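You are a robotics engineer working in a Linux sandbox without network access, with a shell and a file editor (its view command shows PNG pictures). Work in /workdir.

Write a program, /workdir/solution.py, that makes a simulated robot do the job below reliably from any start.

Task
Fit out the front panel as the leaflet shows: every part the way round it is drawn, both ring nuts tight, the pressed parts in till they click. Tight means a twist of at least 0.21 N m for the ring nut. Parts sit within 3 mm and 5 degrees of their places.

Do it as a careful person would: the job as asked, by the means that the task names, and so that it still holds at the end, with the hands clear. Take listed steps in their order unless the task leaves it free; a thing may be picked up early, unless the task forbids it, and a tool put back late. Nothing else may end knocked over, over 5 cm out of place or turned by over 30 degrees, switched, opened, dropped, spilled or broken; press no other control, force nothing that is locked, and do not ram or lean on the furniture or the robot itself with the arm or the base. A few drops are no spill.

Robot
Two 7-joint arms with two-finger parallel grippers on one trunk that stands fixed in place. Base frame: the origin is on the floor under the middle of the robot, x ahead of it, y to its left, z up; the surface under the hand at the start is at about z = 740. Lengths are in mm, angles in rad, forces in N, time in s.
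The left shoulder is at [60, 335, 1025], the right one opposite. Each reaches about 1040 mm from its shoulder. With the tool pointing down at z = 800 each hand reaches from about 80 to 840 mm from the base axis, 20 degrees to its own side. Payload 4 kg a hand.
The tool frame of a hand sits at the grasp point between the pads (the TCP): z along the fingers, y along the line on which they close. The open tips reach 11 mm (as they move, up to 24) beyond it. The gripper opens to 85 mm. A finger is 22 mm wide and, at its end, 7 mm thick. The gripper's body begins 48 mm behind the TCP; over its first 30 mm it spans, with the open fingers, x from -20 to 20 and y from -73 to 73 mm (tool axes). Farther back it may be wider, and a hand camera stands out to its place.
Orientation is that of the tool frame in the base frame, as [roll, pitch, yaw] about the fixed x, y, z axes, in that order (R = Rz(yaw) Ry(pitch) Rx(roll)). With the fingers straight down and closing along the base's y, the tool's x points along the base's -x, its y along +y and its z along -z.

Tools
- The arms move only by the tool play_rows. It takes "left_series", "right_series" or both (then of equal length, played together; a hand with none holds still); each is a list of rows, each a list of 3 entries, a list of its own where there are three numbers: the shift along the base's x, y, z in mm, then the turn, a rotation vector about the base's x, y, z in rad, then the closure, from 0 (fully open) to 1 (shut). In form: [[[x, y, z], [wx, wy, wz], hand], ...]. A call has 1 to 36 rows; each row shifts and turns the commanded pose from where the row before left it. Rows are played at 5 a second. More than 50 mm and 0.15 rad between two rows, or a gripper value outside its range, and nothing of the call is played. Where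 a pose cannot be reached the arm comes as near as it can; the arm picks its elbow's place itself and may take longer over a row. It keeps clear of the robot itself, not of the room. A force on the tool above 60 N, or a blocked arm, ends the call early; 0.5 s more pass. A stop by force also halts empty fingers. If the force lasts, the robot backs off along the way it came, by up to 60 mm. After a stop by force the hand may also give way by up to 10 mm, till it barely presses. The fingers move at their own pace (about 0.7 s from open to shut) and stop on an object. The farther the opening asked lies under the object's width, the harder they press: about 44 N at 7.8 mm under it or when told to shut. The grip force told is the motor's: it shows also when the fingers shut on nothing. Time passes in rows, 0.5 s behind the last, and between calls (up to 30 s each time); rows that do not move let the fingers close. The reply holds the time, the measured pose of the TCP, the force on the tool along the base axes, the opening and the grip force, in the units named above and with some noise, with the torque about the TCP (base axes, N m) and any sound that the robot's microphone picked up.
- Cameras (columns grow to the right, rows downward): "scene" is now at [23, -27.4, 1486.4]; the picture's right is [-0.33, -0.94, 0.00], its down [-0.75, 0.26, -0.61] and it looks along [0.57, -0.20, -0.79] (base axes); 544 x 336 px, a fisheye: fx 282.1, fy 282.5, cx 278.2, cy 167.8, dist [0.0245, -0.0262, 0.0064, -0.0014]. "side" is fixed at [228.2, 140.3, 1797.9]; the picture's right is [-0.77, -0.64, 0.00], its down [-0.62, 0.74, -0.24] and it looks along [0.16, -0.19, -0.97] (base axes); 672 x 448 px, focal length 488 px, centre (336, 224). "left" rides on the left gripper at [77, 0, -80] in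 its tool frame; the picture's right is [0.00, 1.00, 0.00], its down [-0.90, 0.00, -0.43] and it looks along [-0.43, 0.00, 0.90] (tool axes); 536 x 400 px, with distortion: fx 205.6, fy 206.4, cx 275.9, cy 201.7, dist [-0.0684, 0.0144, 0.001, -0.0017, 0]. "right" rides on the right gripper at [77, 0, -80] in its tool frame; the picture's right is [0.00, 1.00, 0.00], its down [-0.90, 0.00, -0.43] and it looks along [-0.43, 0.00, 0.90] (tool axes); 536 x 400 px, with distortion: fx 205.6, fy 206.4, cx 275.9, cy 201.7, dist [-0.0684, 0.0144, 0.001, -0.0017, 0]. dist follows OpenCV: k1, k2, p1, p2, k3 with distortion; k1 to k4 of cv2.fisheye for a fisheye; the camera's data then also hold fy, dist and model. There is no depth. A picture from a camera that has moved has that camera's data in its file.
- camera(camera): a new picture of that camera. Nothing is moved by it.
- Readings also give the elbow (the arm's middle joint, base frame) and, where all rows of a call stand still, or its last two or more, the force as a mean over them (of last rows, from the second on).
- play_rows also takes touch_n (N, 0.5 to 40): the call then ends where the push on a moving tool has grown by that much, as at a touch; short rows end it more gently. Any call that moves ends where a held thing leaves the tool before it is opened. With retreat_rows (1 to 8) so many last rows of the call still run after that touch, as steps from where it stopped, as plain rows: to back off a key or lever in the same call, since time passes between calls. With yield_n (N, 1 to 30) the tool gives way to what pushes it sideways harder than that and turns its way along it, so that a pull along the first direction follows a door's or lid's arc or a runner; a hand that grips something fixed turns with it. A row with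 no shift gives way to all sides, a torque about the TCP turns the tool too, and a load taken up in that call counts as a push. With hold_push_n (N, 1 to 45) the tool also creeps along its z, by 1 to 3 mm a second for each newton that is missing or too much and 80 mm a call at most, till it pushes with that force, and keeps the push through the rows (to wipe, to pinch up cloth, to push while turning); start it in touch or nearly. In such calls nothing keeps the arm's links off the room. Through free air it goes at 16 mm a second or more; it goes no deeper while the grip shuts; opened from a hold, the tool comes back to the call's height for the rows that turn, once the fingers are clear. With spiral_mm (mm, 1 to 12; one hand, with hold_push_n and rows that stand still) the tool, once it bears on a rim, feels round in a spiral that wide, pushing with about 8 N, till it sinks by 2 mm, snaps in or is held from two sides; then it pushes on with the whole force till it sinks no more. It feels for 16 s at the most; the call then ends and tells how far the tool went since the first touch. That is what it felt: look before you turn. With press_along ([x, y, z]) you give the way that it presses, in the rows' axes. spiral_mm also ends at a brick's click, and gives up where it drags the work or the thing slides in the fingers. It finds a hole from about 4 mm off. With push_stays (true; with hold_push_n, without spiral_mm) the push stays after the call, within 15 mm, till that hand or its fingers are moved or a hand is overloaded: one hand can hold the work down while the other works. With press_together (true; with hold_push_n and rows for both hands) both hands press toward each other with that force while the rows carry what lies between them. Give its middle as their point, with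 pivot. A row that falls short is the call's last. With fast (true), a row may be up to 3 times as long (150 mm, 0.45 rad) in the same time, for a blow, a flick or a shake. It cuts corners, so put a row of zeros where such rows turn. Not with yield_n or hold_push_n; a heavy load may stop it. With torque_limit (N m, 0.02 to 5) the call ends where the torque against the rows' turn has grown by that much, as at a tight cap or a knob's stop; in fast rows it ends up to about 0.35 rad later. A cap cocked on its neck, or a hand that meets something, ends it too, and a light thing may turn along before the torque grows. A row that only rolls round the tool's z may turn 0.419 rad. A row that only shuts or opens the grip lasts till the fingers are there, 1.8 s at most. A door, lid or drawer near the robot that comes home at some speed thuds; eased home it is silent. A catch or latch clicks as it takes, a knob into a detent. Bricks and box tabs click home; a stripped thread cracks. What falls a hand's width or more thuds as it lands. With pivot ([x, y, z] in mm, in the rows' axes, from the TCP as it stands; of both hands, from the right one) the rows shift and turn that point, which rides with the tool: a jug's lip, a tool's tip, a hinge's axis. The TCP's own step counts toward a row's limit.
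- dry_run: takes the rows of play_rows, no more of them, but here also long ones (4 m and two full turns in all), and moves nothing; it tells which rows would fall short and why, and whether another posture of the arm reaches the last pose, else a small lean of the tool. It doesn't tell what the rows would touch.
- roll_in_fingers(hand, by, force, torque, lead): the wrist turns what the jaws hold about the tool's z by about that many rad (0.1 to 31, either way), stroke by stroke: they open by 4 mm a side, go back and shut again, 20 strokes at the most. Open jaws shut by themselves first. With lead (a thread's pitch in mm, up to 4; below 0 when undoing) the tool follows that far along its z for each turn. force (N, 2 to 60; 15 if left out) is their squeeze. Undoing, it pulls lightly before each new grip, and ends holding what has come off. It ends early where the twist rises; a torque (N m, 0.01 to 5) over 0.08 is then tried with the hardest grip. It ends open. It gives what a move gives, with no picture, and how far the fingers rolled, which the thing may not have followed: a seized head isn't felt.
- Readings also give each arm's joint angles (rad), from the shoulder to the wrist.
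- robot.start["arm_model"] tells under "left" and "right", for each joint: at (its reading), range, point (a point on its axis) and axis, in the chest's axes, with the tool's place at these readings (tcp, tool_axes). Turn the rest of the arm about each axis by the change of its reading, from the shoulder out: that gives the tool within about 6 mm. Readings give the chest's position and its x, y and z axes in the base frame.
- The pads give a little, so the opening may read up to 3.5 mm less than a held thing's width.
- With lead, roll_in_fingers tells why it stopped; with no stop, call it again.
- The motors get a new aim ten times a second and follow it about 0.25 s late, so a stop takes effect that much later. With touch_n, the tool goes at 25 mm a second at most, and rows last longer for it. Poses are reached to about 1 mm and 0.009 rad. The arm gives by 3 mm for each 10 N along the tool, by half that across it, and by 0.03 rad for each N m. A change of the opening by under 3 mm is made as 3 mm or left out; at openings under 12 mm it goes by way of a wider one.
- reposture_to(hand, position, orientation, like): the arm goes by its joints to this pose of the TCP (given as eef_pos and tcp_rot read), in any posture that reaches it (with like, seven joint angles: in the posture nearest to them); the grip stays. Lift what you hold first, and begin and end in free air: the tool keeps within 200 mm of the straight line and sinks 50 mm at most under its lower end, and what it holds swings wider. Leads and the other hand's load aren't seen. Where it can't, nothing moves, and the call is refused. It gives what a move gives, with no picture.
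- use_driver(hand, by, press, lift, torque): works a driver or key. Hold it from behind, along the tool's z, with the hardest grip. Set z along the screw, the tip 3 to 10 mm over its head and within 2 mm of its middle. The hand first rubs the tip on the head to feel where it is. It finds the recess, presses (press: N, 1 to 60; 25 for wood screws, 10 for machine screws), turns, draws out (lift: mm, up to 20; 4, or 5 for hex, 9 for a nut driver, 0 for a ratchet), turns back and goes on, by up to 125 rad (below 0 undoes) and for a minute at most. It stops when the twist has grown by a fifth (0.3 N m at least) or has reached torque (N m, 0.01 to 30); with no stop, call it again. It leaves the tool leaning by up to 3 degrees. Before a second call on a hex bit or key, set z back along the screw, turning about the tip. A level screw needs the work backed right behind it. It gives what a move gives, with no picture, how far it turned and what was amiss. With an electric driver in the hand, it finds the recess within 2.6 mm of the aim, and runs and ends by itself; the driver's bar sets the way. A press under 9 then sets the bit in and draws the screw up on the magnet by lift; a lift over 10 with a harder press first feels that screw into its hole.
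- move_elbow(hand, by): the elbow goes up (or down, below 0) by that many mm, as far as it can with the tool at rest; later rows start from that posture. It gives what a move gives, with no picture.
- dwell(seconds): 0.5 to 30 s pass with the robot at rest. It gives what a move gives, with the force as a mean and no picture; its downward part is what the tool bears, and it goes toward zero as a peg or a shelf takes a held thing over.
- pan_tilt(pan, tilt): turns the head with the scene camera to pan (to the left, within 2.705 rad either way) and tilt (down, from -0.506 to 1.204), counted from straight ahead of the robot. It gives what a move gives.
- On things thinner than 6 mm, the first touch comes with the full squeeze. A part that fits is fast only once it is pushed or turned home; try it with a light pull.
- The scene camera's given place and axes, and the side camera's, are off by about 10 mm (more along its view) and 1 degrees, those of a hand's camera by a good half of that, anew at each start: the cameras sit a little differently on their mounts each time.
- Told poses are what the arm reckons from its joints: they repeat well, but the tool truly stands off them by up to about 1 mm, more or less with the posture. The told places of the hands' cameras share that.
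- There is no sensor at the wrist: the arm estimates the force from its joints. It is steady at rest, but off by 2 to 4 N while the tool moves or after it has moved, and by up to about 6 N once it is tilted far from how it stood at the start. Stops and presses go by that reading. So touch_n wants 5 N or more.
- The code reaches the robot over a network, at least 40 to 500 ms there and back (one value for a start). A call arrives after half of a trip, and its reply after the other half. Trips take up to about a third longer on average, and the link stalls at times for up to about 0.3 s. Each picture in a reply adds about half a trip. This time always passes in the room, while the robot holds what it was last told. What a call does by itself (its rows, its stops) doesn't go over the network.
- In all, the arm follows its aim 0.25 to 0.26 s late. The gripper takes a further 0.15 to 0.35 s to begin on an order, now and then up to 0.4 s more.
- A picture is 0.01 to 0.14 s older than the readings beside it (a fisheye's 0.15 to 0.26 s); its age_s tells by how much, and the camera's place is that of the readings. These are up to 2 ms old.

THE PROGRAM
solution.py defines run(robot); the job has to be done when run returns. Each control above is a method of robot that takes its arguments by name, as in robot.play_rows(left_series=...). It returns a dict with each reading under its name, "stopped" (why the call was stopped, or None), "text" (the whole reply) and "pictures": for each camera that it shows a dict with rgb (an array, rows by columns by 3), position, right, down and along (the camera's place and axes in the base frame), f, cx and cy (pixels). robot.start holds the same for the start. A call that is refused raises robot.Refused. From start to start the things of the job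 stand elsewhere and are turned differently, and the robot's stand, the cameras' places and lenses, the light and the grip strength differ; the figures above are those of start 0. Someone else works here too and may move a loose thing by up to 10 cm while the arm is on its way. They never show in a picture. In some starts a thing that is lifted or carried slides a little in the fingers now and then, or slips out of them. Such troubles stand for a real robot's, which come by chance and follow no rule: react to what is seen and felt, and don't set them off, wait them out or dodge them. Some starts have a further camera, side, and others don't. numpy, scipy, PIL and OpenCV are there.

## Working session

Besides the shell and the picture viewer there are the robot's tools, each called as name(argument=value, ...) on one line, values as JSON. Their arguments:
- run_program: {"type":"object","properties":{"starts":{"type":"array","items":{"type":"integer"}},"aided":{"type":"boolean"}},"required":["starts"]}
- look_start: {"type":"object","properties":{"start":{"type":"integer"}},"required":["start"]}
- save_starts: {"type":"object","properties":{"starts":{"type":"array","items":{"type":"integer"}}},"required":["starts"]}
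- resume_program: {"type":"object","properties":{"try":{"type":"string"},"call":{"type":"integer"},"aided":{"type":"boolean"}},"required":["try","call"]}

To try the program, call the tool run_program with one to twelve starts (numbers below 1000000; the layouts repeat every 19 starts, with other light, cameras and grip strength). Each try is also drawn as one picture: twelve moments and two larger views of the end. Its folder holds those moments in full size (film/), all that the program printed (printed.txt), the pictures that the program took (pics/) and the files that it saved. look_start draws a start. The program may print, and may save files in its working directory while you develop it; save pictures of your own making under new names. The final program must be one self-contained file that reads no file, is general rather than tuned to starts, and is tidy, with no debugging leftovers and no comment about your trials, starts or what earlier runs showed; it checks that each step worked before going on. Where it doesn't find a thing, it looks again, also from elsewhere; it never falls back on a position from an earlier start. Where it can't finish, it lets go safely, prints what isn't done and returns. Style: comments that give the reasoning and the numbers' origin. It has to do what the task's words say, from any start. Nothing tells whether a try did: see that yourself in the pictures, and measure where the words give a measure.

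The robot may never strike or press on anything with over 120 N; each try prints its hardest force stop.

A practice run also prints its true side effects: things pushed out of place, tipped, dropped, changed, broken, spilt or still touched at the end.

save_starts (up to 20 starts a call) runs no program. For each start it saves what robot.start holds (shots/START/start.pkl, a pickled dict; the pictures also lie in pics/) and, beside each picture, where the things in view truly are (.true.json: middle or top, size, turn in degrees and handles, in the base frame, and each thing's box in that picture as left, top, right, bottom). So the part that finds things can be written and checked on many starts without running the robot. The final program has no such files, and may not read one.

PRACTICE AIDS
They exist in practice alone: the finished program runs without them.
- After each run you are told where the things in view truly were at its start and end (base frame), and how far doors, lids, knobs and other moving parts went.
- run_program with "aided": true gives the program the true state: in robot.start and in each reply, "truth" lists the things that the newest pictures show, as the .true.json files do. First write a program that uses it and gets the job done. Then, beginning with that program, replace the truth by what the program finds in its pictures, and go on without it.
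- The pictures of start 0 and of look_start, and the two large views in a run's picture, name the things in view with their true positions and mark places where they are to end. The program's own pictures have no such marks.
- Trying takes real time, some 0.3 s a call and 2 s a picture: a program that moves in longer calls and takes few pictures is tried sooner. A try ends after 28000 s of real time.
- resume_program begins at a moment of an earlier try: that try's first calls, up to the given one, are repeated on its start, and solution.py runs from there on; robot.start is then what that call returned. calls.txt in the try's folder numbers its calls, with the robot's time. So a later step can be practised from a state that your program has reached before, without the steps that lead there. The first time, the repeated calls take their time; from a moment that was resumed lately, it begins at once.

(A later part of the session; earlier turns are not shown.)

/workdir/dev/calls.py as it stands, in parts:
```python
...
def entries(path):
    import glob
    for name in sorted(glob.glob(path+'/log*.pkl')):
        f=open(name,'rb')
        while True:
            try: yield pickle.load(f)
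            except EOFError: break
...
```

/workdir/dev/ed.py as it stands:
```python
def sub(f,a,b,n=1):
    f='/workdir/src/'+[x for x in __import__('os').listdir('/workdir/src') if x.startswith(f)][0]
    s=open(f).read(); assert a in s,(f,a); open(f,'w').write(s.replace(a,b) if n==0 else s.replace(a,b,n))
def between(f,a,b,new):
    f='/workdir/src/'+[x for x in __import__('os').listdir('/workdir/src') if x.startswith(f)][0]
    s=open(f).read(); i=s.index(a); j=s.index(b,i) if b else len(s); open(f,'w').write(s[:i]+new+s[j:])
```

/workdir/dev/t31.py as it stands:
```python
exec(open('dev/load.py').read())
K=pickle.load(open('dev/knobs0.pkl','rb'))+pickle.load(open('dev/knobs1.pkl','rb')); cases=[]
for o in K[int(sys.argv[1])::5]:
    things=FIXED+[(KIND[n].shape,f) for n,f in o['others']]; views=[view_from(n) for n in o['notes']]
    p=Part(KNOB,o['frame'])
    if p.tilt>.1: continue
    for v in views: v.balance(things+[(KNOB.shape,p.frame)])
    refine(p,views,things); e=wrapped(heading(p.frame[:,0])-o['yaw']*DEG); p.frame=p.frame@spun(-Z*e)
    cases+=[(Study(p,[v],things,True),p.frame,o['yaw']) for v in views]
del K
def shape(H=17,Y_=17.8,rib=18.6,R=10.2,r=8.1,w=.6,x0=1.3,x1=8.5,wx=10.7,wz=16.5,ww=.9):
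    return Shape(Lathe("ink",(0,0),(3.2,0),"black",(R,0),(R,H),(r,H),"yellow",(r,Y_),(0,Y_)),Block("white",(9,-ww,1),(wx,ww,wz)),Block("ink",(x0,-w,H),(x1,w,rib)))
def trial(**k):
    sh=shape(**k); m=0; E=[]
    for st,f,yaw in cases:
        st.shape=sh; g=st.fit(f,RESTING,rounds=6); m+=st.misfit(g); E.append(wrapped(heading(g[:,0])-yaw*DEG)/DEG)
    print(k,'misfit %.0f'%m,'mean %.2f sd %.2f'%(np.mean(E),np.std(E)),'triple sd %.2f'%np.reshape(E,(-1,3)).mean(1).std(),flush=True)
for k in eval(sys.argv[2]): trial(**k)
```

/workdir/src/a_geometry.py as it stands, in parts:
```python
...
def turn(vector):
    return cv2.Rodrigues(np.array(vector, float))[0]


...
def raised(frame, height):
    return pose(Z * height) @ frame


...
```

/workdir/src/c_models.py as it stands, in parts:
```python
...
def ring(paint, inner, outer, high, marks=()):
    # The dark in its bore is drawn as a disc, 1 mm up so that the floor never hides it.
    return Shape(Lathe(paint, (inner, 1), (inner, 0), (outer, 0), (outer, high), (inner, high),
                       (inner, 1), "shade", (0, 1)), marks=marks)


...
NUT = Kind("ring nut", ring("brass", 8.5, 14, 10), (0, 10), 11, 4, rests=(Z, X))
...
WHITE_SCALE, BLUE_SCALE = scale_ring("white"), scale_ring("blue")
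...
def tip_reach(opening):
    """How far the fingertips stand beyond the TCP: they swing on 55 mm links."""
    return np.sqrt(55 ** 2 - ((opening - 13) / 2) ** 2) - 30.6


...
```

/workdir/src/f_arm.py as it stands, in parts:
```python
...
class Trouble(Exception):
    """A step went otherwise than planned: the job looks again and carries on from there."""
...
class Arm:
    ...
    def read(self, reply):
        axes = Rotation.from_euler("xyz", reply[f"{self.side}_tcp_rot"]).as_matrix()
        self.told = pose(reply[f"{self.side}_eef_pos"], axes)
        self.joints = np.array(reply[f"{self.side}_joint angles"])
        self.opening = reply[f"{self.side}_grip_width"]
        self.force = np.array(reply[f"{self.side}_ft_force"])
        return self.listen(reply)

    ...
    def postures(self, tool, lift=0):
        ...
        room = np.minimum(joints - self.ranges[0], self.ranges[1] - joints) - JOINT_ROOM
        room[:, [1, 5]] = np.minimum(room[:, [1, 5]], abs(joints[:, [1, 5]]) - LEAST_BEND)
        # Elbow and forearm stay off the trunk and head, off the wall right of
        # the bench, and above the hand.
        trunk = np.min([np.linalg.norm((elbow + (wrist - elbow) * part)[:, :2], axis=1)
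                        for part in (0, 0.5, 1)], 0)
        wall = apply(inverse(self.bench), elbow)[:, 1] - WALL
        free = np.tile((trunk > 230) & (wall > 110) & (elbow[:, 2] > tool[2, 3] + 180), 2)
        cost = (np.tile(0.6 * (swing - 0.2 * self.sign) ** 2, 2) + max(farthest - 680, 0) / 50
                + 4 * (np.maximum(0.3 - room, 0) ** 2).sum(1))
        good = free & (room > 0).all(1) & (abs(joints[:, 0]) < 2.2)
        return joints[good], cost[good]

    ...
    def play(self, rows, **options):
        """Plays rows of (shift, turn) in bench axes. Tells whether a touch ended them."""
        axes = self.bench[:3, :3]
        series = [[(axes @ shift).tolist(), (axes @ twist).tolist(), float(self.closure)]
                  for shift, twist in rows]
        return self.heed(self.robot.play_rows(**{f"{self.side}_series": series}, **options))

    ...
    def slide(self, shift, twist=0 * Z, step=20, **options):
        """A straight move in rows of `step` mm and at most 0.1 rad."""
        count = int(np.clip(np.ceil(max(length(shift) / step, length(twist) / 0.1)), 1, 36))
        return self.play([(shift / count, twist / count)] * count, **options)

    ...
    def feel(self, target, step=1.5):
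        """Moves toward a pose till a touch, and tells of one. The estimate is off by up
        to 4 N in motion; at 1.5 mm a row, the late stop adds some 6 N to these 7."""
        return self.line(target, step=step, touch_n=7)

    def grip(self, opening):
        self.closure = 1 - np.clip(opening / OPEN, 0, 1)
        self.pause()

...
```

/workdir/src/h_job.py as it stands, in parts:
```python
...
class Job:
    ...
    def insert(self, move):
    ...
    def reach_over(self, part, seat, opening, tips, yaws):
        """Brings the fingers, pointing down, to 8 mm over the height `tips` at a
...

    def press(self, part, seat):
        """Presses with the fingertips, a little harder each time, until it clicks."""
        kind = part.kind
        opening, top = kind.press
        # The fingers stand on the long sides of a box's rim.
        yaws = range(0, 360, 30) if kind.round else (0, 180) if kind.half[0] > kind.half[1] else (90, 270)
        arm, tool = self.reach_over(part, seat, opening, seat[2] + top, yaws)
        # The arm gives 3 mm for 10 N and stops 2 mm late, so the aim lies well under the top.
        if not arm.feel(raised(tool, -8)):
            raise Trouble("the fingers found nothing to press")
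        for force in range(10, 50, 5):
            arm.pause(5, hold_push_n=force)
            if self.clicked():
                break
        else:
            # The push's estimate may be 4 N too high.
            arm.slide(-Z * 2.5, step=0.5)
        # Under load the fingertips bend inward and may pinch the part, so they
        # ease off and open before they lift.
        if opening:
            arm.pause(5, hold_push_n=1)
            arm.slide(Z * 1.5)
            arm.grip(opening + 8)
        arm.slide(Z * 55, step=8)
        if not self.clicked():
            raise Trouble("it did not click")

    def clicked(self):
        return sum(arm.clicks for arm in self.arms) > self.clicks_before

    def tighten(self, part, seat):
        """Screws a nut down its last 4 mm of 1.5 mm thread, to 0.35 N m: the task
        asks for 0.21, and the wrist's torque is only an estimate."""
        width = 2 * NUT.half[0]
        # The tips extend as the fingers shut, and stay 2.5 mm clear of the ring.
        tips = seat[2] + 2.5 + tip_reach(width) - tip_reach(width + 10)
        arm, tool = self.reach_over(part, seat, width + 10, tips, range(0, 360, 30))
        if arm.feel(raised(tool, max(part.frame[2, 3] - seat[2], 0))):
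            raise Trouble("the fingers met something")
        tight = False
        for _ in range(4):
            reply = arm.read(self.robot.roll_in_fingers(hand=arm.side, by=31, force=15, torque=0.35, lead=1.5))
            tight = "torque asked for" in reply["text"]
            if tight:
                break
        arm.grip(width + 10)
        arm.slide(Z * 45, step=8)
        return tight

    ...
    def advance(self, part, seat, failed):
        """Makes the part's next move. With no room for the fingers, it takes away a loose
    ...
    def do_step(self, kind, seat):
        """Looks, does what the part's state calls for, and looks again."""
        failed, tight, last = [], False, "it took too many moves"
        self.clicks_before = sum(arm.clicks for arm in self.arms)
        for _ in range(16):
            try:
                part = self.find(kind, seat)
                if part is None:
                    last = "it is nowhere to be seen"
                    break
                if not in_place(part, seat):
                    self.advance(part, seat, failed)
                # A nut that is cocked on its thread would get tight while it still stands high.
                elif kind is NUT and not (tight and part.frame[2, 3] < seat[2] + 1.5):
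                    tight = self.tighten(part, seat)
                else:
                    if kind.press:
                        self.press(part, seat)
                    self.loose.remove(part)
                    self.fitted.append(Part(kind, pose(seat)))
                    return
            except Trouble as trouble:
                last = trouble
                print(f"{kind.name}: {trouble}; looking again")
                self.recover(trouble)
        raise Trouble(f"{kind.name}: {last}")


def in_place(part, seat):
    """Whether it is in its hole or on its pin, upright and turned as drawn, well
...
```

```bash
cd /workdir && export OMP_NUM_THREADS=1 && (timeout 560 python dev/t31.py 0 "[dict(H=16,Y_=17.5,rib=18.7),dict(H=16,Y_=17.2,rib=18.4,r=8.3),dict(H=16,Y_=17.2,rib=18.4,R=10),dict(H=16,Y_=17.2,rib=18.4,wz=15.5)]" > /tmp/t31b.txt 2>&1 &) ; cat /tmp/t31a.txt; grep -n -B8 -A6 "did not click" runs/016_start{20,30}/trace.txt | cut -c1-200; python dev/t28.py runs/016_start2{0,3,4,5} | cut -c1-220
```

```text
{'H': 16, 'Y_': 17, 'rib': 18.1} misfit 15168 mean -0.12 sd 0.68 triple sd 0.43
{'H': 16, 'Y_': 17.2, 'rib': 18.4} misfit 14831 mean -0.09 sd 0.66 triple sd 0.35
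{'H': 16, 'Y_': 16.8, 'rib': 18} misfit 15536 mean -0.12 sd 0.74 triple sd 0.32
{'H': 16, 'Y_': 17, 'rib': 18.5} misfit 15070 mean -0.11 sd 0.90 triple sd 0.35
runs/016_start20/trace.txt-120-[2073  350 c796] see green lamp at [ 80.  -26.2  15.1] tilt 0 yaw -102.7 b 0.53 TRUE d[-0.   0.8  1.1] tilt 0 yaw 110.0
runs/016_start20/trace.txt-121-[2098  350 c805]   pressed 10:41.9 15:40.7*
runs/016_start20/trace.txt-122-[2104  368 c813] see yellow lamp at [ -39.9 -120.7    6.6] tilt 90 yaw 137.8 b 0.63 TRUE d[ 1.1  0.3 -0.4] tilt 90 yaw 231.0
runs/016_start20/trace.txt-123-[2104  368 c813]   fit l  o23 55/51>35/-151 drop 8.0 cost 2.73 
runs/016_start20/trace.txt-124-[2149  369 c823]   picked: refit [-0. -0. -0.] w 12.4/13.0
runs/016_start20/trace.txt-125-[2149  369 c829]   held d [-0.5  0.3 -0.1] turn [-0.1  1.2  0.7] reg [-0.   0.1  0.1]  TRUE d[ 1.6 -0.3 -0.1] tilt 0 yaw -1.0
runs/016_start20/trace.txt-126-[2149  369 c833]   let go at [-0.9 -0.3  8. ] F [-2.4 -1.3  0.6]
runs/016_start20/trace.txt-127-[2185  372 c843] see yellow lamp at [ 79.8 -51.9  15. ] tilt 0 yaw -154.7 b 0.61 TRUE d[0.8 0.1 1. ] tilt 0 yaw -2.0
runs/016_start20/trace.txt:128:yellow lamp: it did not click; looking again
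runs/016_start20/trace.txt-129-[2230  374 c867] see yellow lamp at [ 79.5 -52.   15.2] tilt 0 yaw -157.8 b 0.62 TRUE d[0.5 1.  1.2] tilt 0 yaw -2.0
runs/016_start20/trace.txt-130-[2268  374 c882]   pressed 10:41.6 15:41.5 20:41.2 25:41.0 30:40.9 35:40.9 40:40.8 45:40.8 10:41.6 15:41.4 20:40.9 25:40.7 30:40.6 35:40.5 40:40.4 45:40.1*
runs/016_start20/trace.txt-131-[2274  382 c890] see white scale ring at [  68.8 -154.8    0. ] tilt 0 yaw -106.8 b 0.70 TRUE d[-0.2 -0.8  0. ] tilt 0 yaw 253.0
runs/016_start20/trace.txt-132-[2274  383 c890]   fit l  o42 0/-82>0/25 drop 0.0 cost 0.78 
runs/016_start20/trace.txt-133-[2303  383 c898]   picked: refit [-0.1 -0.1 -0. ] w 29.4/32.0
runs/016_start20/trace.txt-134-[2303  384 c902]   held d [-0.2  0.1 -0. ] turn [ 0.1  0.1 -1.4] reg [-0.4  0.7  0. ]  TRUE d[-1.1 -1.  -0.8] tilt 0 yaw 2.0
--
runs/016_start30/trace.txt-82-[1369  307 c588] see current meter at [80.3 22.1 12.2] tilt 0 yaw -0.2 b 0.57 TRUE d[ 0.3 -0.9 -0.3] tilt 0 yaw 0.0
runs/016_start30/trace.txt-83-[1393  307 c599]   pressed 10:38.9 15:38.8 20:38.7 25:37.8*
runs/016_start30/trace.txt-84-[1401  314 c608] see green lamp at [-163.9  128.9    6.5] tilt 90 yaw -110.8 b 0.68 TRUE d[ 0.1 -0.1 -0.5] tilt 90 yaw 159.0
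runs/016_start30/trace.txt-85-[1401  315 c608]   fit l  o23 37/159>53/90 drop 9.0 cost 3.11 
runs/016_start30/trace.txt-86-[1442  315 c621]   picked: refit [0.3 0.  0. ] w 12.5/13.0
runs/016_start30/trace.txt-87-[1442  316 c627]   held d [-0.6 -0.4 -0. ] turn [-0.   0.4  0.3] reg [0. 0. 0.]  TRUE d[ 0.3 -0.7  1.2] tilt 1 yaw 121.0
runs/016_start30/trace.txt-88-[1442  316 c631]   let go at [-0.  -0.3  8.7] F [-2.6 -1.1  0.6]
runs/016_start30/trace.txt-89-[1475  318 c642] see green lamp at [ 79.6 -25.7  15.3] tilt 0 yaw 112.0 b 0.51 TRUE d[-0.3 -0.7  1.3] tilt 0 yaw 123.0
runs/016_start30/trace.txt:90:green lamp: it did not click; looking again
runs/016_start30/trace.txt-91-[1513  321 c666] see green lamp at [ 79.7 -25.5  15.5] tilt 0 yaw 135.2 b 0.53 TRUE d[-0.3  0.5  1.5] tilt 0 yaw 123.0
runs/016_start30/trace.txt-92-[1546  322 c682]   pressed 10:42.0 15:41.8 20:41.4 25:41.3 30:41.2 35:41.2 40:41.1 45:41.1 10:41.8 15:41.9 20:41.6 25:41.5 30:41.4 35:41.4 40:41.3 45:41.3
runs/016_start30/trace.txt-93-[1555  336 c691] see yellow lamp at [-31.8 107.8   6.6] tilt 90 yaw -61.6 b 0.46 TRUE d[ 1.2 -0.2 -0.4] tilt 90 yaw 207.0
runs/016_start30/trace.txt-94-[1555  340 c691]   shift l  o23 15/27>15/0 drop 0.0 cost 1.23 [ 84. 130.]
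runs/016_start30/trace.txt-95-[1595  340 c701]   picked: refit [-0.2 -0.3  0. ] w 12.7/13.0
runs/016_start30/trace.txt-96-[1595  341 c705]   held d [-0.  -0.1  0. ] turn [-0.   0.1 -0.1] reg [0. 0. 0.]  TRUE d[ 1.5 -0.6  0.6] tilt 90 yaw 179.0
20 l tilt [-0.1  0.3] x-radial   58  | [-0.4 -1.2] 0.5 y1 | [-0.3 -0.5] 0.5 y0 | [0. 0.] 0.0 y1 | [-0.1  0.1] 0.0 y1
20 r tilt [ 0.3 -0.3] x-radial  115  | [0.3 1.6] 0.0 y-1 | [-0.2  1.6] 0.0 y0 | [0. 0.] 0.0 y1 | [ 0.  -0.1] 0.0 y1
23 r tilt [ 0.  -0.1] x-radial  142  | [-0.8  0.5] 0.5 y0 | [ 0. -0.] 0.0 y0 | [0. 0.] 0.0 y0 | [-0.1 -0.1] -0.0 y0
23 r tilt [ 0.5 -0.4] x-radial  117  | [0.2 1.9] 0.0 y0 | [0.1 1.1] 0.0 y5 | [0. 0.] 0.0 y6 | [ 0.  -0.1] -0.0 y6
24 l tilt [ 0.3 -0.4] x-radial   26  | [ 0.1 -1.1] 0.5 y0 | [-0.1 -0.4] 0.5 y0 | [0. 0.] 0.0 y0 | [-0.  0.] 0.0 y0
24 l tilt [-0.1 -0.1] x-radial   34  | [0.4 0.6] -0.0 y0 | [-0.   0.1] -0.0 y0 | [0. 0.] 0.0 y0 | [ 0.  -0.1] -0.0 y0
25 r tilt [0.1 0.1] x-radial  148  | [-0.5  0.4] -0.5 y0 | [-0.3  0.3] -0.0 y-1 | [0. 0.] 0.0 y-1 | [-0.  -0.1] 0.0 y-1
25 r tilt [-0.3 -0.1] x-radial  157  | [ 1.  -0.2] -0.0 y0 | [ 0.2 -0.2] -0.0 y0 | [0. 0.] 0.0 y0 | [0.  0.2] -0.1 y0
```

```bash
cd /workdir && export OMP_NUM_THREADS=1 && grep -h -A1 "see .*lamp at \[ *\(79\|80\|81\)" runs/016_start*/trace.txt | grep pressed | cut -c17-200; cat > dev/t33.py <<'EOF'
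import sys,glob,numpy as np; sys.path.insert(0,'dev')
from calls import entries
from scipy.spatial.transform import Rotation as R
np.set_printoptions(suppress=True,precision=1,linewidth=200)
run,a,b,nm=sys.argv[1],int(sys.argv[2]),int(sys.argv[3]),sys.argv[4]
n=0;p0=None
for name,k,r in entries(run):
    if name in('note','start','refused'): continue
    n+=1
    if a<=n<=b and name=='play_rows':
        s='left' if 'left_series' in k else 'right'
        M=R.from_euler('xyz',r[s+'_tcp_rot']).as_matrix(); p=np.array(r[s+'_eef_pos'])
        t=[t for t in r.get('truth') or [] if t['name']==nm]
        print(n,k.get('hold_push_n'),p,'tilt',M[:2,2]*57.3,'yaw %.0f'%(np.arctan2(M[1,0],M[0,0])*57.3),'w',r[s+'_grip_width'],np.array(r[s+'_ft_force']),np.array(r[s+'_wrist_torque'])*10,[(x['centre'],x['tilt']) for x in t],r.get('heard'))
EOF
python dev/t33.py runs/016_start20 848 882 "yellow lamp"
```

```text
   pressed 10:41.9 15:40.7*
   pressed 10:41.6 15:41.5 20:41.2 25:41.0 30:40.9 35:40.9 40:40.8 45:40.8 10:41.6 15:41.4 20:40.9 25:40.7 30:40.6 35:40.5 40:40.4 45:40.1*
   pressed 10:41.7 15:40.7*
   pressed 10:42.1 15:41.5 20:41.0 25:41.0 30:41.1 35:41.1 40:41.0 45:41.0
   pressed 10:41.9 15:41.0*
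   pressed 10:41.9 15:40.9*
   pressed 10:42.3 15:42.2 20:41.9 25:40.9*
   pressed 10:42.2 15:41.8 20:41.0*
   pressed 10:41.4 15:41.4 20:40.4*
   pressed 10:41.7 15:41.6 20:41.5 25:40.4*
   pressed 10:41.6 15:40.5*
   pressed 10:41.9 15:41.7 20:40.6*
   pressed 10:41.6 15:41.5 20:41.2 25:41.1 30:41.1 35:40.3*
   pressed 10:42.2 15:41.0*
   pressed 10:42.0 15:41.8 20:41.4 25:41.3 30:41.2 35:41.2 40:41.1 45:41.1 10:41.8 15:41.9 20:41.6 25:41.5 30:41.4 35:41.4 40:41.3 45:41.3
   pressed 10:41.7 15:40.7*
   pressed 10:42.2 15:41.9 20:40.7*
   pressed 10:42.4 15:42.2 20:41.1*
   pressed 10:42.2 15:41.9 20:40.8*
   pressed 10:42.5 15:41.3*
   pressed 10:40.7*
   pressed 10:41.8 15:41.8 20:40.6*
   pressed 10:41.9 15:41.5 20:41.2 25:41.1 30:41.1 35:41.0 40:40.4*
   pressed 10:41.9 15:41.7 20:41.3 25:41.2 30:41.2 35:41.1 40:41.1 45:41.0
848 None [577.6 -12.  830.6] tilt [-0.1 -0.1] yaw -120 w 0.0 [ 0.3 -0.9  1.7] [ 0.9  1.9 -0.9] [([578.0, -12.0, 783.0], 0)] None
849 None [578.2 -12.5 821.5] tilt [-0.1 -0.1] yaw -120 w 0.0 [-1.3 -1.   1.8] [ 1.5 -1.2 -0.7] [([578.0, -13.0, 783.0], 1)] None
850 10 [578.3 -12.7 821.1] tilt [ 0.  -0.1] yaw -120 w 0.0 [-3.6  0.7  9.8] [ 1.8 -0.6 -0.7] [([578.0, -13.0, 783.0], 1)] None
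851 15 [578.4 -12.9 821. ] tilt [ 0.3 -0.2] yaw -120 w 0.0 [-4.4  2.  15.4] [ 2.2 -0.3 -0.8] [([578.0, -13.0, 783.0], 2)] None
852 20 [579.  -12.9 820.7] tilt [ 0.3 -0.3] yaw -120 w 0.0 [-5.4  1.9 19.4] [ 2.3  0.1 -0.7] [([578.0, -13.0, 783.0], 4)] None
853 25 [579.3 -13.1 820.5] tilt [ 0.3 -0.3] yaw -120 w 0.0 [-7.5  3.4 25.3] [ 2.8  0.7 -0.7] [([578.0, -13.0, 783.0], 6)] None
854 30 [579.3 -13.2 820.4] tilt [ 0.4 -0.3] yaw -120 w 0.0 [-9.1  4.6 29.7] [ 2.9  1.1 -0.7] [([578.0, -13.0, 783.0], 6)] None
855 35 [579.4 -13.2 820.4] tilt [ 0.4 -0.3] yaw -120 w 0.0 [-11.2   6.1  35.6] [ 3.3  1.6 -0.7] [([578.0, -13.0, 783.0], 6)] None
856 40 [579.5 -13.3 820.3] tilt [ 0.5 -0.3] yaw -120 w 0.0 [-12.8   7.2  40. ] [ 3.7  1.8 -0.6] [([578.0, -13.0, 783.0], 6)] None
857 45 [579.5 -13.4 820.3] tilt [ 0.5 -0.3] yaw -120 w 0.0 [-15.    8.7  45.9] [ 4.2  2.4 -0.4] [([578.0, -13.0, 783.0], 6)] None
858 None [579.5 -13.4 820.3] tilt [ 0.7 -0.4] yaw -120 w 0.0 [-14.5   9.1  48.3] [ 4.3  2.4 -0.5] [([578.0, -13.0, 783.0], 6)] None
859 None [577.9 -12.7 842.7] tilt [ 0.  -0.1] yaw -120 w 0.0 [ 0.3 -1.7 -0.5] [ 2.3  0.8 -0.8] [([578.0, -13.0, 783.0], 0)] None
860 None [577.9 -12.8 883. ] tilt [ 0.  -0.1] yaw -120 w 0.0 [ 0.3  0.2 -1.2] [-0.3  1.7 -2.5] [([578.0, -13.0, 783.0], 0)] None
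861 None [641.   26.4 842.5] tilt [-0.2 -0.1] yaw -120 w 0.0 [0.4 0.  2.6] [-0.4  0.5 -1.2] [([578.0, -13.0, 783.0], 0)] None
862 None [640.7  26.3 842.9] tilt [-0.1 -0.1] yaw -120 w 84.9 [0.3 0.1 2.7] [-0.4  0.4 -1.4] [([578.0, -13.0, 783.0], 0)] None
864 None [580.5  62.2 843.4] tilt [ 0.1 -0.1] yaw -120 w 84.9 [ 2.4 -0.3  0.3] [ 1.3  4.6 -1.8] [([578.0, -13.0, 783.0], 0)] None
866 None [580.8  -8.  843.3] tilt [-0.1  0. ] yaw -120 w 84.9 [2.2 0.8 0.5] [-1.6  3.4 -0.8] [([578.0, -13.0, 783.0], 0)] None
868 None [578.2 -13.4 866.6] tilt [ 0. -0.] yaw -120 w 84.9 [ 0.4  0.2 -1.7] [ 0.1  0.8 -2.3] [([578.0, -13.0, 783.0], 0)] None
870 None [578.5 -13.2 865.7] tilt [-0.1  0. ] yaw -120 w 0.0 [ 0.4  0.1 -1.7] [ 0.3  0.8 -2.3] [([578.0, -13.0, 783.0], 0)] None
871 None [578.7 -12.3 836.9] tilt [-0.1  0. ] yaw -120 w 0.0 [-1.  -0.7  2.3] [ 1.  -1.9 -1. ] [([578.0, -13.0, 783.0], 0)] None
872 None [578.3 -12.7 831.1] tilt [-0.1  0. ] yaw -120 w 0.0 [ 0.1 -0.2  1.3] [ 0.9  0.2 -1.2] [([578.0, -13.0, 783.0], 0)] None
873 None [578.6 -13.4 821.6] tilt [-0.1  0. ] yaw -120 w 0.0 [0.4 0.2 1.6] [ 0.1  1.1 -1.4] [([578.0, -13.0, 783.0], 0)] None
874 10 [578.9 -13.4 821.3] tilt [ 0.1 -0. ] yaw -120 w 0.0 [-1.7  0.8 10.5] [ 0.2  1.4 -1.4] [([579.0, -13.0, 783.0], 1)] None
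875 15 [578.8 -13.4 821.1] tilt [ 0.3 -0.2] yaw -120 w 0.0 [-1.8  1.6 14.6] [ 0.4  1.4 -1.4] [([579.0, -13.0, 783.0], 1)] None
876 20 [579.3 -13.6 820.6] tilt [ 0.3 -0.2] yaw -120 w 0.0 [-3.4  2.8 20.1] [ 0.8  1.9 -1.4] [([579.0, -13.0, 783.0], 3)] None
877 25 [579.7 -14.  820.4] tilt [ 0.3 -0.1] yaw -120 w 0.0 [-5.5  4.1 24.8] [ 1.3  2.3 -1.4] [([578.0, -13.0, 783.0], 6)] None
878 30 [579.6 -14.1 820.3] tilt [ 0.5 -0.1] yaw -120 w 0.0 [-6.3  5.4 30.4] [ 1.7  2.4 -1.4] [([578.0, -13.0, 783.0], 6)] None
879 35 [579.6 -14.1 820.2] tilt [ 0.6 -0.2] yaw -120 w 0.0 [-7.8  6.5 34.7] [ 2.   2.8 -1.3] [([579.0, -13.0, 783.0], 6)] None
880 40 [579.6 -14.  820.1] tilt [ 0.7 -0.3] yaw -120 w 0.0 [-9.2  6.9 39.3] [ 2.   3.2 -1.3] [([579.0, -13.0, 783.0], 5)] None
881 45 [579.5 -13.7 819.8] tilt [ 0.5 -0.1] yaw -120 w 0.0 [-12.8  10.1  45. ] [ 1.7  4.2 -1.5] [([578.0, -13.0, 782.0], 4)] snap
882 None [578.  -12.9 844.9] tilt [ 0.  -0.1] yaw -120 w 0.0 [ 1.  -0.4  0.8] [ 0.4  1.3 -1.7] [([579.0, -13.0, 782.0], 0)] None
```

```bash
cd /workdir && export OMP_NUM_THREADS=1 && cat /tmp/t31b.txt; cat dev/ed.py; grep -h -B3 -A3 "REFUSED" runs/016_start{28,23,33,36}/trace.txt | cut -c1-330 | head -70
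```

```text
{'H': 16, 'Y_': 17.5, 'rib': 18.7} misfit 14632 mean -0.10 sd 0.64 triple sd 0.35
{'H': 16, 'Y_': 17.2, 'rib': 18.4, 'r': 8.3} misfit 18226 mean -0.10 sd 0.63 triple sd 0.31
{'H': 16, 'Y_': 17.2, 'rib': 18.4, 'R': 10} misfit 15638 mean -0.05 sd 0.76 triple sd 0.38
{'H': 16, 'Y_': 17.2, 'rib': 18.4, 'wz': 15.5} misfit 14304 mean 0.01 sd 0.70 triple sd 0.45
def sub(f,a,b,n=1):
    f='/workdir/src/'+[x for x in __import__('os').listdir('/workdir/src') if x.startswith(f)][0]
    s=open(f).read(); assert a in s,(f,a); open(f,'w').write(s.replace(a,b) if n==0 else s.replace(a,b,n))
def between(f,a,b,new):
    f='/workdir/src/'+[x for x in __import__('os').listdir('/workdir/src') if x.startswith(f)][0]
    s=open(f).read(); i=s.index(a); j=s.index(b,i) if b else len(s); open(f,'w').write(s[:i]+new+s[j:])
[1067  248 c450]   pressed 10:42.8 15:42.7 20:42.7 25:42.7 30:42.6 35:41.6* 1:42.2
[1073  255 c458] see rocker switch at [-129.2  281.7    7.3] tilt 85 yaw 102.0 b 0.64 TRUE d[-0.2 -0.3  0.3] tilt 85 yaw 102.0
[1073  255 c458]   stand r  o31 37/-168>48/90 drop 0.0 cost 2.29 [ 60. 230.]
[ REFUSED 463 reposture_to it found no way there; nothing moved
[ REFUSED 470 reposture_to it found no way there; nothing moved
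rocker switch: a move fell short; looking again
[1073  263 c481] see rocker switch at [-129.1  281.8    7.3] tilt 85 yaw 101.7 b 0.82 TRUE d[-0.1 -0.2  0.3] tilt 85 yaw 102.0
[1073  263 c481]   stand r  o31 45/12>40/-90 drop 0.0 cost 2.61 [ 60. 230.]
[ REFUSED 486 reposture_to it found no way there; nothing moved
[ REFUSED 493 reposture_to it found no way there; nothing moved
rocker switch: a move fell short; looking again
[1073  271 c504] see rocker switch at [-128.9  282.     7.2] tilt 85 yaw 101.8 b 0.78 TRUE d[ 0.1 -0.   0.2] tilt 85 yaw 102.0
[1073  271 c504]   stand r  o31 37/-168>48/90 drop 0.0 cost 4.33 [ 60. 230.]
[ REFUSED 509 reposture_to it found no way there; nothing moved
[ REFUSED 516 reposture_to it found no way there; nothing moved
rocker switch: a move fell short; looking again
[1073  277 c527] see rocker switch at [-129.   281.9    7.3] tilt 85 yaw 101.6 b 0.77 TRUE d[ 0.  -0.1  0.3] tilt 85 yaw 102.0
[1073  278 c527]   shift l  o31 15/12>15/30 drop 0.0 cost 0.19 [ 72. 237.]
--
[ 853  197 c303]   let go at [-0.3  0.   0.3] F [-1.8 -1.5  4.9]
[ 872  209 c314] see dust cap at [-142.1  128.5    6.9] tilt 90 yaw -118.6 b 0.73 TRUE d[-0.1 -0.5 -1.1] tilt 90 yaw -28.0
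[ 872  210 c314]   fit r  o26 55/152>35/140 drop 4.0 cost 2.92 
[ REFUSED 316 reposture_to it found no way there; nothing moved
[ 913  210 c325]   picked: refit [ 2.  -0.9  0. ] w 15.4/16.0
[ 913  211 c334]   held d [-1.1  0.2 -0.2] turn [ 0.1 -0.   0.9] reg [-0.  -0.  -0.2]  TRUE d[-0.4 -0.4 -1.8] tilt 0 yaw 35.0
[ 913  211 c338]   let go at [-0.  -0.   3.9] F [1.1 2.2 0.9]
--
[ 883  194 c296] see dust cap at [-139.5  190.8    8. ] tilt 90 yaw 1.4 b 0.70 TRUE d[-0.5 -0.2 -0. ] tilt 90 yaw 91.0
[ 883  195 c296]   fit l  o26 55/-89>35/-105 drop 4.0 cost 3.00 
[ 934  195 c310]   picked: refit [-0.1  0.6 -0. ] w 15.6/16.0
[ REFUSED 312 reposture_to it found no way there; nothing moved
[ REFUSED 313 reposture_to it found no way there; nothing moved
[ REFUSED 314 reposture_to it found no way there; nothing moved
[ 934  196 c316]   held d [-0.7  0.1 -0.1] turn [-0.1  1.1  0.2] reg [ 0.8 -0.8 -0.1]  TRUE d[ 0.5 -0.7  0.3] tilt 1 yaw 0.0
[ 934  196 c320]   let go at [-0.  -0.1  4. ] F [0.6 0.2 0.9]
[ 978  199 c335] see dust cap at [-72.1  39.8  38.3] tilt 0 yaw -83.6 b 0.73 TRUE d[-0.1 -0.2 -1.2] tilt 0 yaw 0.0
--
[1768  322 c709] see yellow lamp at [ -42.9 -118.1    6.5] tilt 90 yaw -119.3 b 0.72 TRUE d[ 0.1 -0.1 -0.5] tilt 90 yaw 151.0
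[1768  323 c709]   fit r  o23 55/151>35/-123 drop 8.0 cost 2.73 
[1815  324 c720]   picked: refit [-0.4  0.3  0. ] w 12.8/13.0
[ REFUSED 724 reposture_to it found no way there; nothing moved
[ REFUSED 725 reposture_to it found no way there; nothing moved
[1815  325 c728]   held d [-0.5  0.1 -0.1] turn [-0.   1.1  0.3] reg [-0.2 -0.1 -0.5]  TRUE d[-0.8 -0.7 -0.2] tilt 0 yaw 266.0
[1815  325 c732]   let go at [ 0.2 -0.3  7.4] F [ 1.9 -1.2  1.3]
[1863  327 c745] see yellow lamp at [ 79.9 -51.7  14.7] tilt 0 yaw -123.1 b 0.65 TRUE d[-0.1  0.3  0.7] tilt 0 yaw 260.0
--
[1126  320 c471] see rocker switch at [-73.2 373.9  -7.7] tilt 85 yaw 138.9 b 0.46 TRUE d[-0.2 -0.1  0.3] tilt 85 yaw 140.0
[1126  321 c471]   stand l  o31 37/49>48/90 drop 0.0 cost 1.63 [ 70. 260.]
[1158  321 c482]   picked: refit [-0.2 -0.3  0. ] w 21.1/21.0
[ REFUSED 484 reposture_to it found no way there; nothing moved
[ REFUSED 485 reposture_to it found no way there; nothing moved
[ REFUSED 486 reposture_to it found no way there; nothing moved
[1158  321 c489]   held d [ 0.6 -0.4  0.1] turn [ 0.7 -0.4 -0.3] reg [0. 0. 0.]  TRUE d[ 0.  -0.1  0.4] tilt 1 yaw 180.0
[1158  321 c490]   let go at [-0.3 -0.8  0.2] F [-1.8  2.   6.5]
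[1194  328 c505] see rocker switch at [ 70.2 259.5   0. ] tilt 0 yaw -179.7 b 0.68 TRUE d[ 0.2 -0.4  0.4] tilt 0 yaw 180.0
```

```bash
cd /workdir && export OMP_NUM_THREADS=1 && (timeout 560 python dev/t31.py 0 "[dict(H=16,Y_=17.4,rib=18.6,wz=15.5),dict(H=16,Y_=17.4,rib=18.6,wz=15.5,r=7.9),dict(H=16,Y_=17.4,rib=18.6,wz=15.5,r=7.9,R=10.3),dict(H=16,Y_=17.4,rib=18.6,wz=15,r=8,x1=8.2)]" > /tmp/t31c.txt 2>&1 &) ; python dev/calls.py runs/016_start28 458 474 j | cut -c1-260; python dev/calls.py runs/016_start33 310 316 j | cut -c1-260; python dev/calls.py runs/016_start36 482 488 j | cut -c1-260; grep " cal " runs/016_start{28,33,36}/trace.txt | cut -c1-120
```

```text
458 camera {'camera': 'left'} 
459 repost l  -> [356.3 347.7 985.6] F [ 0.7 -0.2  0. ] w 85.0   [-0.83, 0.33, -1.26, 1.96, 0.53, 1.29, 2.01] 
460 repost l  -> [ 390.4  370.3 1155.5] F [ 0.1  0.  -0.3] w 85.0   [-1.18, 0.52, -1.78, 1.44, 0.52, 1.79, 2.64] 
461 repost r  -> [ 368.6 -197.8 1071.6] F [ 1.2 -0.3 -1.4] w 85.0   [1.32, 0.51, 0.97, 1.48, 0.1, 1.7, -1.67] 
462 repost r  -> [348.  -25.7 988.7] F [1.7 0.1 0.6] w 85.0   [1.37, 0.72, 0.22, 1.39, 0.52, 1.66, -0.72] 
463 repost r  -> [327.6 147.5 905.4] F [ 1.7 -0.2  1. ] w 85.0   [1.28, 0.92, -0.37, 1.3, 1.02, 1.54, 0.24] 
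refused right [306.8 319.2 822. ] [1.07, 1.2, -0.96, 1.17, 1.59, 1.42, 1.18]
464 play_r r 12x[-1.7 14.3 -6.9] c0.00 {} -> [318.4 230.1 865.1] F [ 1.2 -0.5  0.6] w 85.0   [1.28, 0.99, -0.44, 1.27, 1.18, 1.37, 0.66] 
465 repost r  -> [342.4  29.8 961.9] F [2.3 0.7 0.1] w 85.0   [1.39, 0.74, 0.11, 1.39, 0.59, 1.55, -0.44] 
466 repost r  -> [ 366.  -170.5 1058.6] F [ 1.7  2.  -2.1] w 85.0   [1.3, 0.5, 0.82, 1.48, 0.12, 1.69, -1.55] 
467 repost r  -> [ 390.5 -370.6 1154.8] F [ 2.   1.9 -1. ] w 85.0   [1.19, 0.28, 1.75, 1.49, -0.28, 1.7, -2.62] 
468 repost r  -> [ 369.5 -198.  1071.4] F [2.1 0.5 0.2] w 85.0   [1.32, 0.52, 0.97, 1.48, 0.09, 1.71, -1.67] 
469 repost r  -> [348.8 -25.6 988.2] F [ 2.7 -0.4  0.9] w 85.0   [1.37, 0.72, 0.23, 1.4, 0.51, 1.65, -0.71] 
470 repost r  -> [327.5 146.6 905. ] F [1.2 0.9 0.5] w 85.0   [1.28, 0.92, -0.36, 1.31, 1.02, 1.54, 0.25] 
refused right [306.8 319.2 822. ] [1.07, 1.2, -0.96, 1.17, 1.59, 1.42, 1.18]
471 play_r r 12x[-1.7 14.4 -6.9] c0.00 {} -> [317.8 231.4 864.9] F [1.2 1.  1.2] w 85.0   [1.29, 0.99, -0.43, 1.27, 1.18, 1.36, 0.66] 
472 repost r  -> [341.7  30.5 962. ] F [ 1.4  2.2 -0.2] w 85.0   [1.39, 0.74, 0.13, 1.39, 0.58, 1.54, -0.44] 
473 repost r  -> [ 366.3 -169.7 1058.2] F [ 1.1  1.5 -1.3] w 85.0   [1.29, 0.5, 0.81, 1.48, 0.12, 1.69, -1.56] 
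474 repost r  -> [ 390.3 -369.8 1155.3] F [ 0.5  2.  -1.9] w 85.0   [1.19, 0.29, 1.74, 1.49, -0.28, 1.7, -2.62] 
310 play_r l 8x[-0.  -0.   3.8] c1.00 {} -> [357.2 102.7 810. ] F [-0.8 -1.2 -2.6] w 15.6   [-0.12, 0.86, -0.04, 2.37, 1.57, -0.93, 0.11] 
311 play_r l 3x[ 0.  0. 15.] c1.00 {} -> [358.2 103.1 855.5] F [-1.5 -1.3 -2.9] w 15.6   [-0.13, 0.7, -0.04, 2.38, 1.68, -0.93, -0.08] 
312 repost l  -> [374.3  55.4 853.8] F [-0.7 -2.1 -2.4] w 15.6   [0.2, 0.46, -0.22, 2.35, 1.46, -0.37, 0.1] 
refused left [390.    8.5 851. ] [0.7, 0.49, -0.34, 2.08, 1.02, 0.5, 0.27]
313 play_r l 6x[ 2.6 -7.8 -0.5] c1.00 {} -> [390.2   9.4 850.4] F [ 0.   0.1 -0.8] w 15.6   [1.57, 0.6, 0.88, 2.11, 2.47, -0.35, -1.26] 
refused left [406.  -39.1 848.6] [0.93, 0.82, -0.29, 1.45, 0.7, 1.25, 0.45]
314 play_r l 5x[ 3.2 -9.7 -0.4] c1.00 {} -> [405.8 -39.  848.1] F [0.6 0.  1.3] w 15.6   [1.63, 1.03, 1.08, 1.47, 2.74, -1.13, -1.82] 
refused left [422.  -86.5 846.3] [1.01, 1.11, -0.19, 0.84, 0.55, 1.7, 0.62]
315 play_r l 3x[  5.4 -15.8  -0.6] c1.00 {} -> [421.6 -86.8 846.8] F [0.3 1.4 0. ] w 15.6   [1.41, 1.25, 1.06, 0.87, 2.7, -1.67, -1.99] 
316 camera {'camera': 'left'} 
482 play_r l 8x[-0.   0.   3.7] c1.00 {} -> [466.8 353.8 796.3] F [ 0.8 -0.8  2.1] w 21.1   [0.2, 0.69, -0.24, 2.32, -1.43, -0.76, 0.26] 
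483 play_r l 2x[ 0.   0.  19.3] c1.00 {} -> [466.1 353.9 834.5] F [ 2.2 -0.5  0.5] w 21.1   [0.2, 0.57, -0.25, 2.31, -1.6, -0.74, 0.46] 
484 repost l  -> [506.8 331.7 835.3] F [-0.3  0.1  0.2] w 21.1   [-0.02, 0.48, -0.16, 2.27, -1.34, -0.25, 0.06] 
refused left [557.5 302.8 834.9] [-0.33, 0.62, -0.12, 1.97, -0.99, 0.51, -0.37]
485 play_r l 7x[ 7.2 -4.1 -0.1] c1.00 {} -> [557.2 302.3 834.9] F [-0.5  1.7 -1.6] w 21.1   [-0.9, 0.93, -1.06, 1.95, -2.34, -0.41, 1.15] 
refused left [608.3 274.4 834.9] [-0.41, 0.94, -0.19, 1.43, -0.72, 1.1, -0.83]
486 play_r l 5x[10.2 -5.6 -0. ] c1.00 {} -> [608.5 274.6 833.9] F [-1.3  0.9  0. ] w 21.1   [-0.85, 1.36, -1.28, 1.4, -2.65, -1.0, 1.44] 
refused left [618.5 268.8 834.9] [-0.4, 1.0, -0.21, 1.32, -0.69, 1.19, -0.92]
487 play_r l 1x[10.  -5.8  1. ] c1.00 {} -> [618.2 269.1 834.9] F [-1.1 -0.8 -1.6] w 21.1   [-0.8, 1.39, -1.28, 1.3, -2.68, -1.09, 1.44] 
488 play_r l 2x[  0.1  -0.2 -18.9] c1.00 {} -> [618.8 268.4 797.5] F [-1.3 -0.7  1. ] w 21.1   [-0.8, 1.46, -1.26, 1.3, -2.65, -1.06, 1.47] 
runs/016_start28/trace.txt:[  95    3 c38] cal left [448.2  39.8 754.8] yaw 0.02 [ 2.5  5.  -3.6] [ 4.4 -0.7 -0.8]
runs/016_start28/trace.txt:[ 156    5 c65] cal right [448.3  40.2 754.8] yaw 0.06 [-0.4  5.4  0.1] [-8.9  9.5 -2.4]
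runs/016_start33/trace.txt:[  98    2 c35] cal left [ 498.3 -110.4  754.9] yaw 0.05 [0.9 3.8 8.4] [  3.2 -10.1  12. ]
runs/016_start33/trace.txt:[ 180    5 c64] cal right [ 498.6 -110.   754.7] yaw 0.00 [-3.3 -0.5 11.9] [10.1 -2.5  0.2]
runs/016_start36/trace.txt:[  74    3 c31] cal left [548.4 -10.2 754.9] yaw -0.00 [ 5.2 -7.2 -4.8] [13.2 -7.6 -7.3]
runs/016_start36/trace.txt:[ 150    5 c61] cal right [549.4  -9.7 755.9] yaw 0.02 [-4.5  5.7  6.9] [-3.3 -6.4 -0.5]
```

```bash
cd /workdir && export OMP_NUM_THREADS=1 && cat > /tmp/e.py <<'EOF'
exec(open('/workdir/dev/ed.py').read())
between('h_','    def press(self, part, seat):','    def clicked(self):','''    def straddle(self, part, seat, gap):
        """Lowers the open fingers on either side of a ring at its seat, and gives the arm."""
        width = 2 * part.kind.half[0]
        # The tips extend as the fingers shut, and stay 2.5 mm clear of what is under the ring.
        tips = seat[2] + 2.5 + tip_reach(width) - tip_reach(width + 2 * gap)
        arm, tool = self.reach_over(part, seat, width + 2 * gap, tips, range(0, 360, 30))
        if arm.feel(raised(tool, max(part.frame[2, 3] - seat[2], 0))):
            raise Trouble("the fingers met something")
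        return arm

    def land_on(self, part, seat):
        """Sets the fingertips on top of a part at its seat, and gives the arm."""
        kind = part.kind
        opening, top = kind.press
        # The fingers stand on the long sides of a box's rim.
        yaws = range(0, 360, 30) if kind.round else (0, 180) if kind.half[0] > kind.half[1] else (90, 270)
        arm, tool = self.reach_over(part, seat, opening, seat[2] + top, yaws)
        # The arm gives 3 mm for 10 N and stops 2 mm late, so the aim lies well under the top.
        if not arm.feel(raised(tool, -8)):
            raise Trouble("the fingers found nothing to press")
        return arm

    def press(self, part, seat, gripped):
        """Presses a little harder each time until it clicks: with the
        fingertips on top, or `gripped` by its sides so that it cannot turn."""
        arm = self.straddle(part, seat, 3) if gripped else self.land_on(part, seat)
        if gripped:
            arm.grip(0)
        start, idle = arm.tool, arm.force

        def push(force):
            # Under load the arm bows outward, which would tip a lamp till it jams. So it is drawn
            # back by as much as it has strayed, or would if the part gave way: 1.5 mm for 10 N.
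            stray = (arm.tool - start)[:3, 3] - 0.15 * (arm.force - idle) @ arm.bench[:3, :3]
            arm.play([(stray * (-0.2, -0.2, 0), 0 * Z)] * 5, hold_push_n=force)

        for force in range(5, 50, 5):
            push(force)
            if self.clicked():
                break
        else:
            # The push's estimate may be 4 N too high.
            arm.slide(-Z * 2.5, step=0.5)
        for force in (*range(force - 10, 5, -10), 1):
            push(force)
        # Fingertips that have bent inward under the load may pinch the part, so they open first.
        arm.slide(Z * 1.5 * (not gripped))
        if arm.opening > 4:
            arm.grip(arm.opening + 8)
        arm.slide(Z * 55, step=8)
        if not self.clicked():
            raise Trouble("it did not click")

''')
between('h_','''        width = 2 * NUT.half[0]
''','        tight = False\n','''        arm = self.straddle(part, seat, 5)
''')
sub('h_','''        arm.grip(width + 10)
        arm.slide(Z * 45, step=8)
        return tight''','''        arm.grip(2 * NUT.half[0] + 10)
        arm.slide(Z * 45, step=8)
        return tight''')
between('h_','        failed, tight, last = [], False,','        self.clicks_before = sum','''        failed, presses, tight, last = [], 0, False, "it took too many moves"
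''')
sub('h_','''                if not in_place(part, seat):
                    self.advance(part, seat, failed)
''','''                # What won't click under three presses is taken out and put in anew.
                if not in_place(part, seat) or presses == 3:
                    presses = 0
                    self.advance(part, seat, failed)
''')
sub('h_','''                        self.press(part, seat)
''','''                        # Fingertips tend to turn a scale ring, so they are only the second resort.
                        presses += 1
                        self.press(part, seat, gripped=kind in (WHITE_SCALE, BLUE_SCALE) and presses == 1)
''')
sub('f_','''        cost = (np.tile(0.6 * (swing - 0.2 * self.sign) ** 2, 2) + max(farthest - 680, 0) / 50
                + 4 * (np.maximum(0.3 - room, 0) ** 2).sum(1))''','''        # Awkward are a leaning elbow, a long reach, one across the trunk, and joints near their ends.
        cost = (np.tile(0.6 * (swing - 0.2 * self.sign) ** 2, 2) + max(farthest - 680, 0) / 50
                + max(-self.sign * tool[1, 3] - 180, 0) / 60 + 4 * (np.maximum(0.3 - room, 0) ** 2).sum(1))''')
EOF
python /tmp/e.py; sleep 200; cat /tmp/t31c.txt; cat src/b_shapes.py | head -120
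```

```text
{'H': 16, 'Y_': 17.4, 'rib': 18.6, 'wz': 15.5} misfit 14174 mean 0.02 sd 0.65 triple sd 0.46
{'H': 16, 'Y_': 17.4, 'rib': 18.6, 'wz': 15.5, 'r': 7.9} misfit 14057 mean 0.03 sd 0.67 triple sd 0.46
{'H': 16, 'Y_': 17.4, 'rib': 18.6, 'wz': 15.5, 'r': 7.9, 'R': 10.3} misfit 14255 mean 0.02 sd 0.72 triple sd 0.46
{'H': 16, 'Y_': 17.4, 'rib': 18.6, 'wz': 15, 'r': 8, 'x1': 8.2} misfit 13614 mean 0.04 sd 0.67 triple sd 0.48


# --------------------------------------------------------------------------
# Shapes, drawn by casting rays. A part is found by making its drawing agree
# with the camera's picture, which works alike for every way it may lie.
# --------------------------------------------------------------------------
# RGB of upward faces in hand-camera pictures, scaled to a board of this colour.
COLOURS = dict(
    unknown=(110, 110, 110), board=(170, 163, 140), table=(70, 112, 92),
    plate=(180, 175, 170), jig=(75, 88, 120), steel=(150, 148, 148),
    shade=(105, 100, 87), ink=(25, 24, 22), black=(60, 59, 57), grey=(78, 80, 81),
    white=(250, 245, 238), red=(202, 55, 49), blue=(75, 131, 209), brass=(195, 155, 70),
    green=(58, 175, 86), yellow=(265, 200, 48), magenta=(194, 104, 166),
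    slats=(105, 52, 87), display=(95, 50, 51))
PAINT = {name: index for index, name in enumerate(COLOURS)}
TOPS = np.array(list(COLOURS.values()), np.float32)
SIDES = 0.42 * TOPS + 20  # the room is lit from above
FAR = 1e6


class Block:
    """A box, turned by `turned` about its middle, with a chamfered foot."""

    def __init__(self, paint, low, high, turned=(0, 0, 0), chamfer=None):
        low, high = np.minimum(low, high), np.maximum(low, high)
        half = (high - low) / 2
        normals, offsets = [*np.eye(3), *-np.eye(3)], [*half, *half]
        points = corners(-half, half)
        if chamfer:
            inward, upward = chamfer
            for side in (X, -X, Y, -Y):
                normals.append(unit(side * upward - Z * inward))
                offsets.append(normals[-1] @ (side * (half - inward) - Z * half))
            points = np.vstack([corners(-half + Z * upward, half),
                                corners(-half + (X + Y) * inward, half - (X + Y) * inward)])
        frame = pose((low + high) / 2, turn(turned))
        self.paint = PAINT[paint]
        self.normals = np.array(normals) @ frame[:3, :3].T
        self.offsets = offsets + self.normals @ frame[:3, 3]
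        self.points = apply(frame, points)

    def holds(self, points):
        return (self.normals @ points.T <= self.offsets[:, None]).all(0)

    def cast(self, eye, rays):
        """Per ray: the distance to the surface, its normal there and its paint."""
        slope = self.normals.astype(np.float32) @ rays.T + np.float32(1e-9)
        reach = (self.offsets - self.normals @ eye).astype(np.float32)[:, None] / slope
        entries = np.where(slope < 0, reach, 0)
        depth = entries.max(0)
        hit = np.flatnonzero((depth > 0) & (depth < np.where(slope > 0, reach, FAR).min(0)))
        return hit, depth[hit], self.normals[entries[:, hit].argmax(0)], self.paint


class Lathe:
    """A body of revolution. Its profile of (radius, z) runs outward along the
    bottom and then up; a name among the points sets the paint from there on."""

    def __init__(self, *profile):
        self.segments, last = [], None
        for entry in profile:
            if isinstance(entry, str):
                paint = PAINT[entry]
                continue
            if last is not None:
                self.segments.append((*last, *entry, paint))
            last = entry
        self.table = np.array(self.segments, float)
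        around = np.arange(24) * 15 * DEG
        self.points = np.array([(r * np.cos(a), r * np.sin(a), z)
                                for r, z in self.table[:, 2:4] for a in around])

    def cast(self, eye, rays):
        ex, ey, ez = map(float, eye)
        dx, dy, dz = np.ascontiguousarray(rays.T)
        a, b, c = dx * dx + dy * dy, ex * dx + ey * dy, ex * ex + ey * ey
        depth, which = np.full(len(rays), FAR, np.float32), np.zeros(len(rays), int)
        with np.errstate(all="ignore"):
            for index, (r0, z0, r1, z1, _) in enumerate(self.segments):
                if z0 == z1:
                    t = (z0 - ez) / dz
                    square = (a * t + 2 * b) * t + c
                    on = (square - r0 * r0) * (square - r1 * r1) <= 0
                else:
                    k = (r1 - r0) / (z1 - z0)
                    r = r0 + k * (ez - z0)
                    qa, qb = a - k * k * dz * dz, b - k * r * dz
                    root = np.sqrt(qb * qb - qa * (c - r * r))
                    t = (-qb - root if z1 > z0 else root - qb) / qa
                    on = abs(ez - (z0 + z1) / 2 + t * dz) <= abs(z1 - z0) / 2
                on &= (t > 0) & (t < depth)
                depth[on], which[on] = t[on], index
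        hit = np.flatnonzero(depth < FAR)
        r0, z0, r1, z1, paint = self.table[which[hit]].T
        outward = unit(eye[:2] + rays[hit, :2] * depth[hit, None] + 1e-9)
        return hit, depth[hit], unit(np.c_[outward * (z1 - z0)[:, None], r0 - r1]), paint


class Shape:
    """Solids, and marks: blocks that only paint the surface lying inside them."""

    def __init__(self, *solids, marks=()):
        self.solids, self.marks = solids, marks
        self.points = np.vstack([solid.points for solid in solids])
        self.low, self.high = self.points.min(0), self.points.max(0)
        self.middle = (self.low + self.high) / 2
        self.radius = np.linalg.norm(self.points - self.middle, axis=1).max()


class Drawing:
    """What each ray meets first: its depth, its paint and how far it faces up."""

    def __init__(self, eye, rays, things=()):
        self.eye, self.size = eye, rays.shape[:-1]
        self.rays = rays.reshape(-1, 3).astype(np.float32)
        self.depth = np.full(len(self.rays), FAR, np.float32)
        self.paint = np.zeros(len(self.rays), int)
        self.up = np.ones(len(self.rays), np.float32)
        for shape, frame in things:
            self.add(shape, frame)
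```

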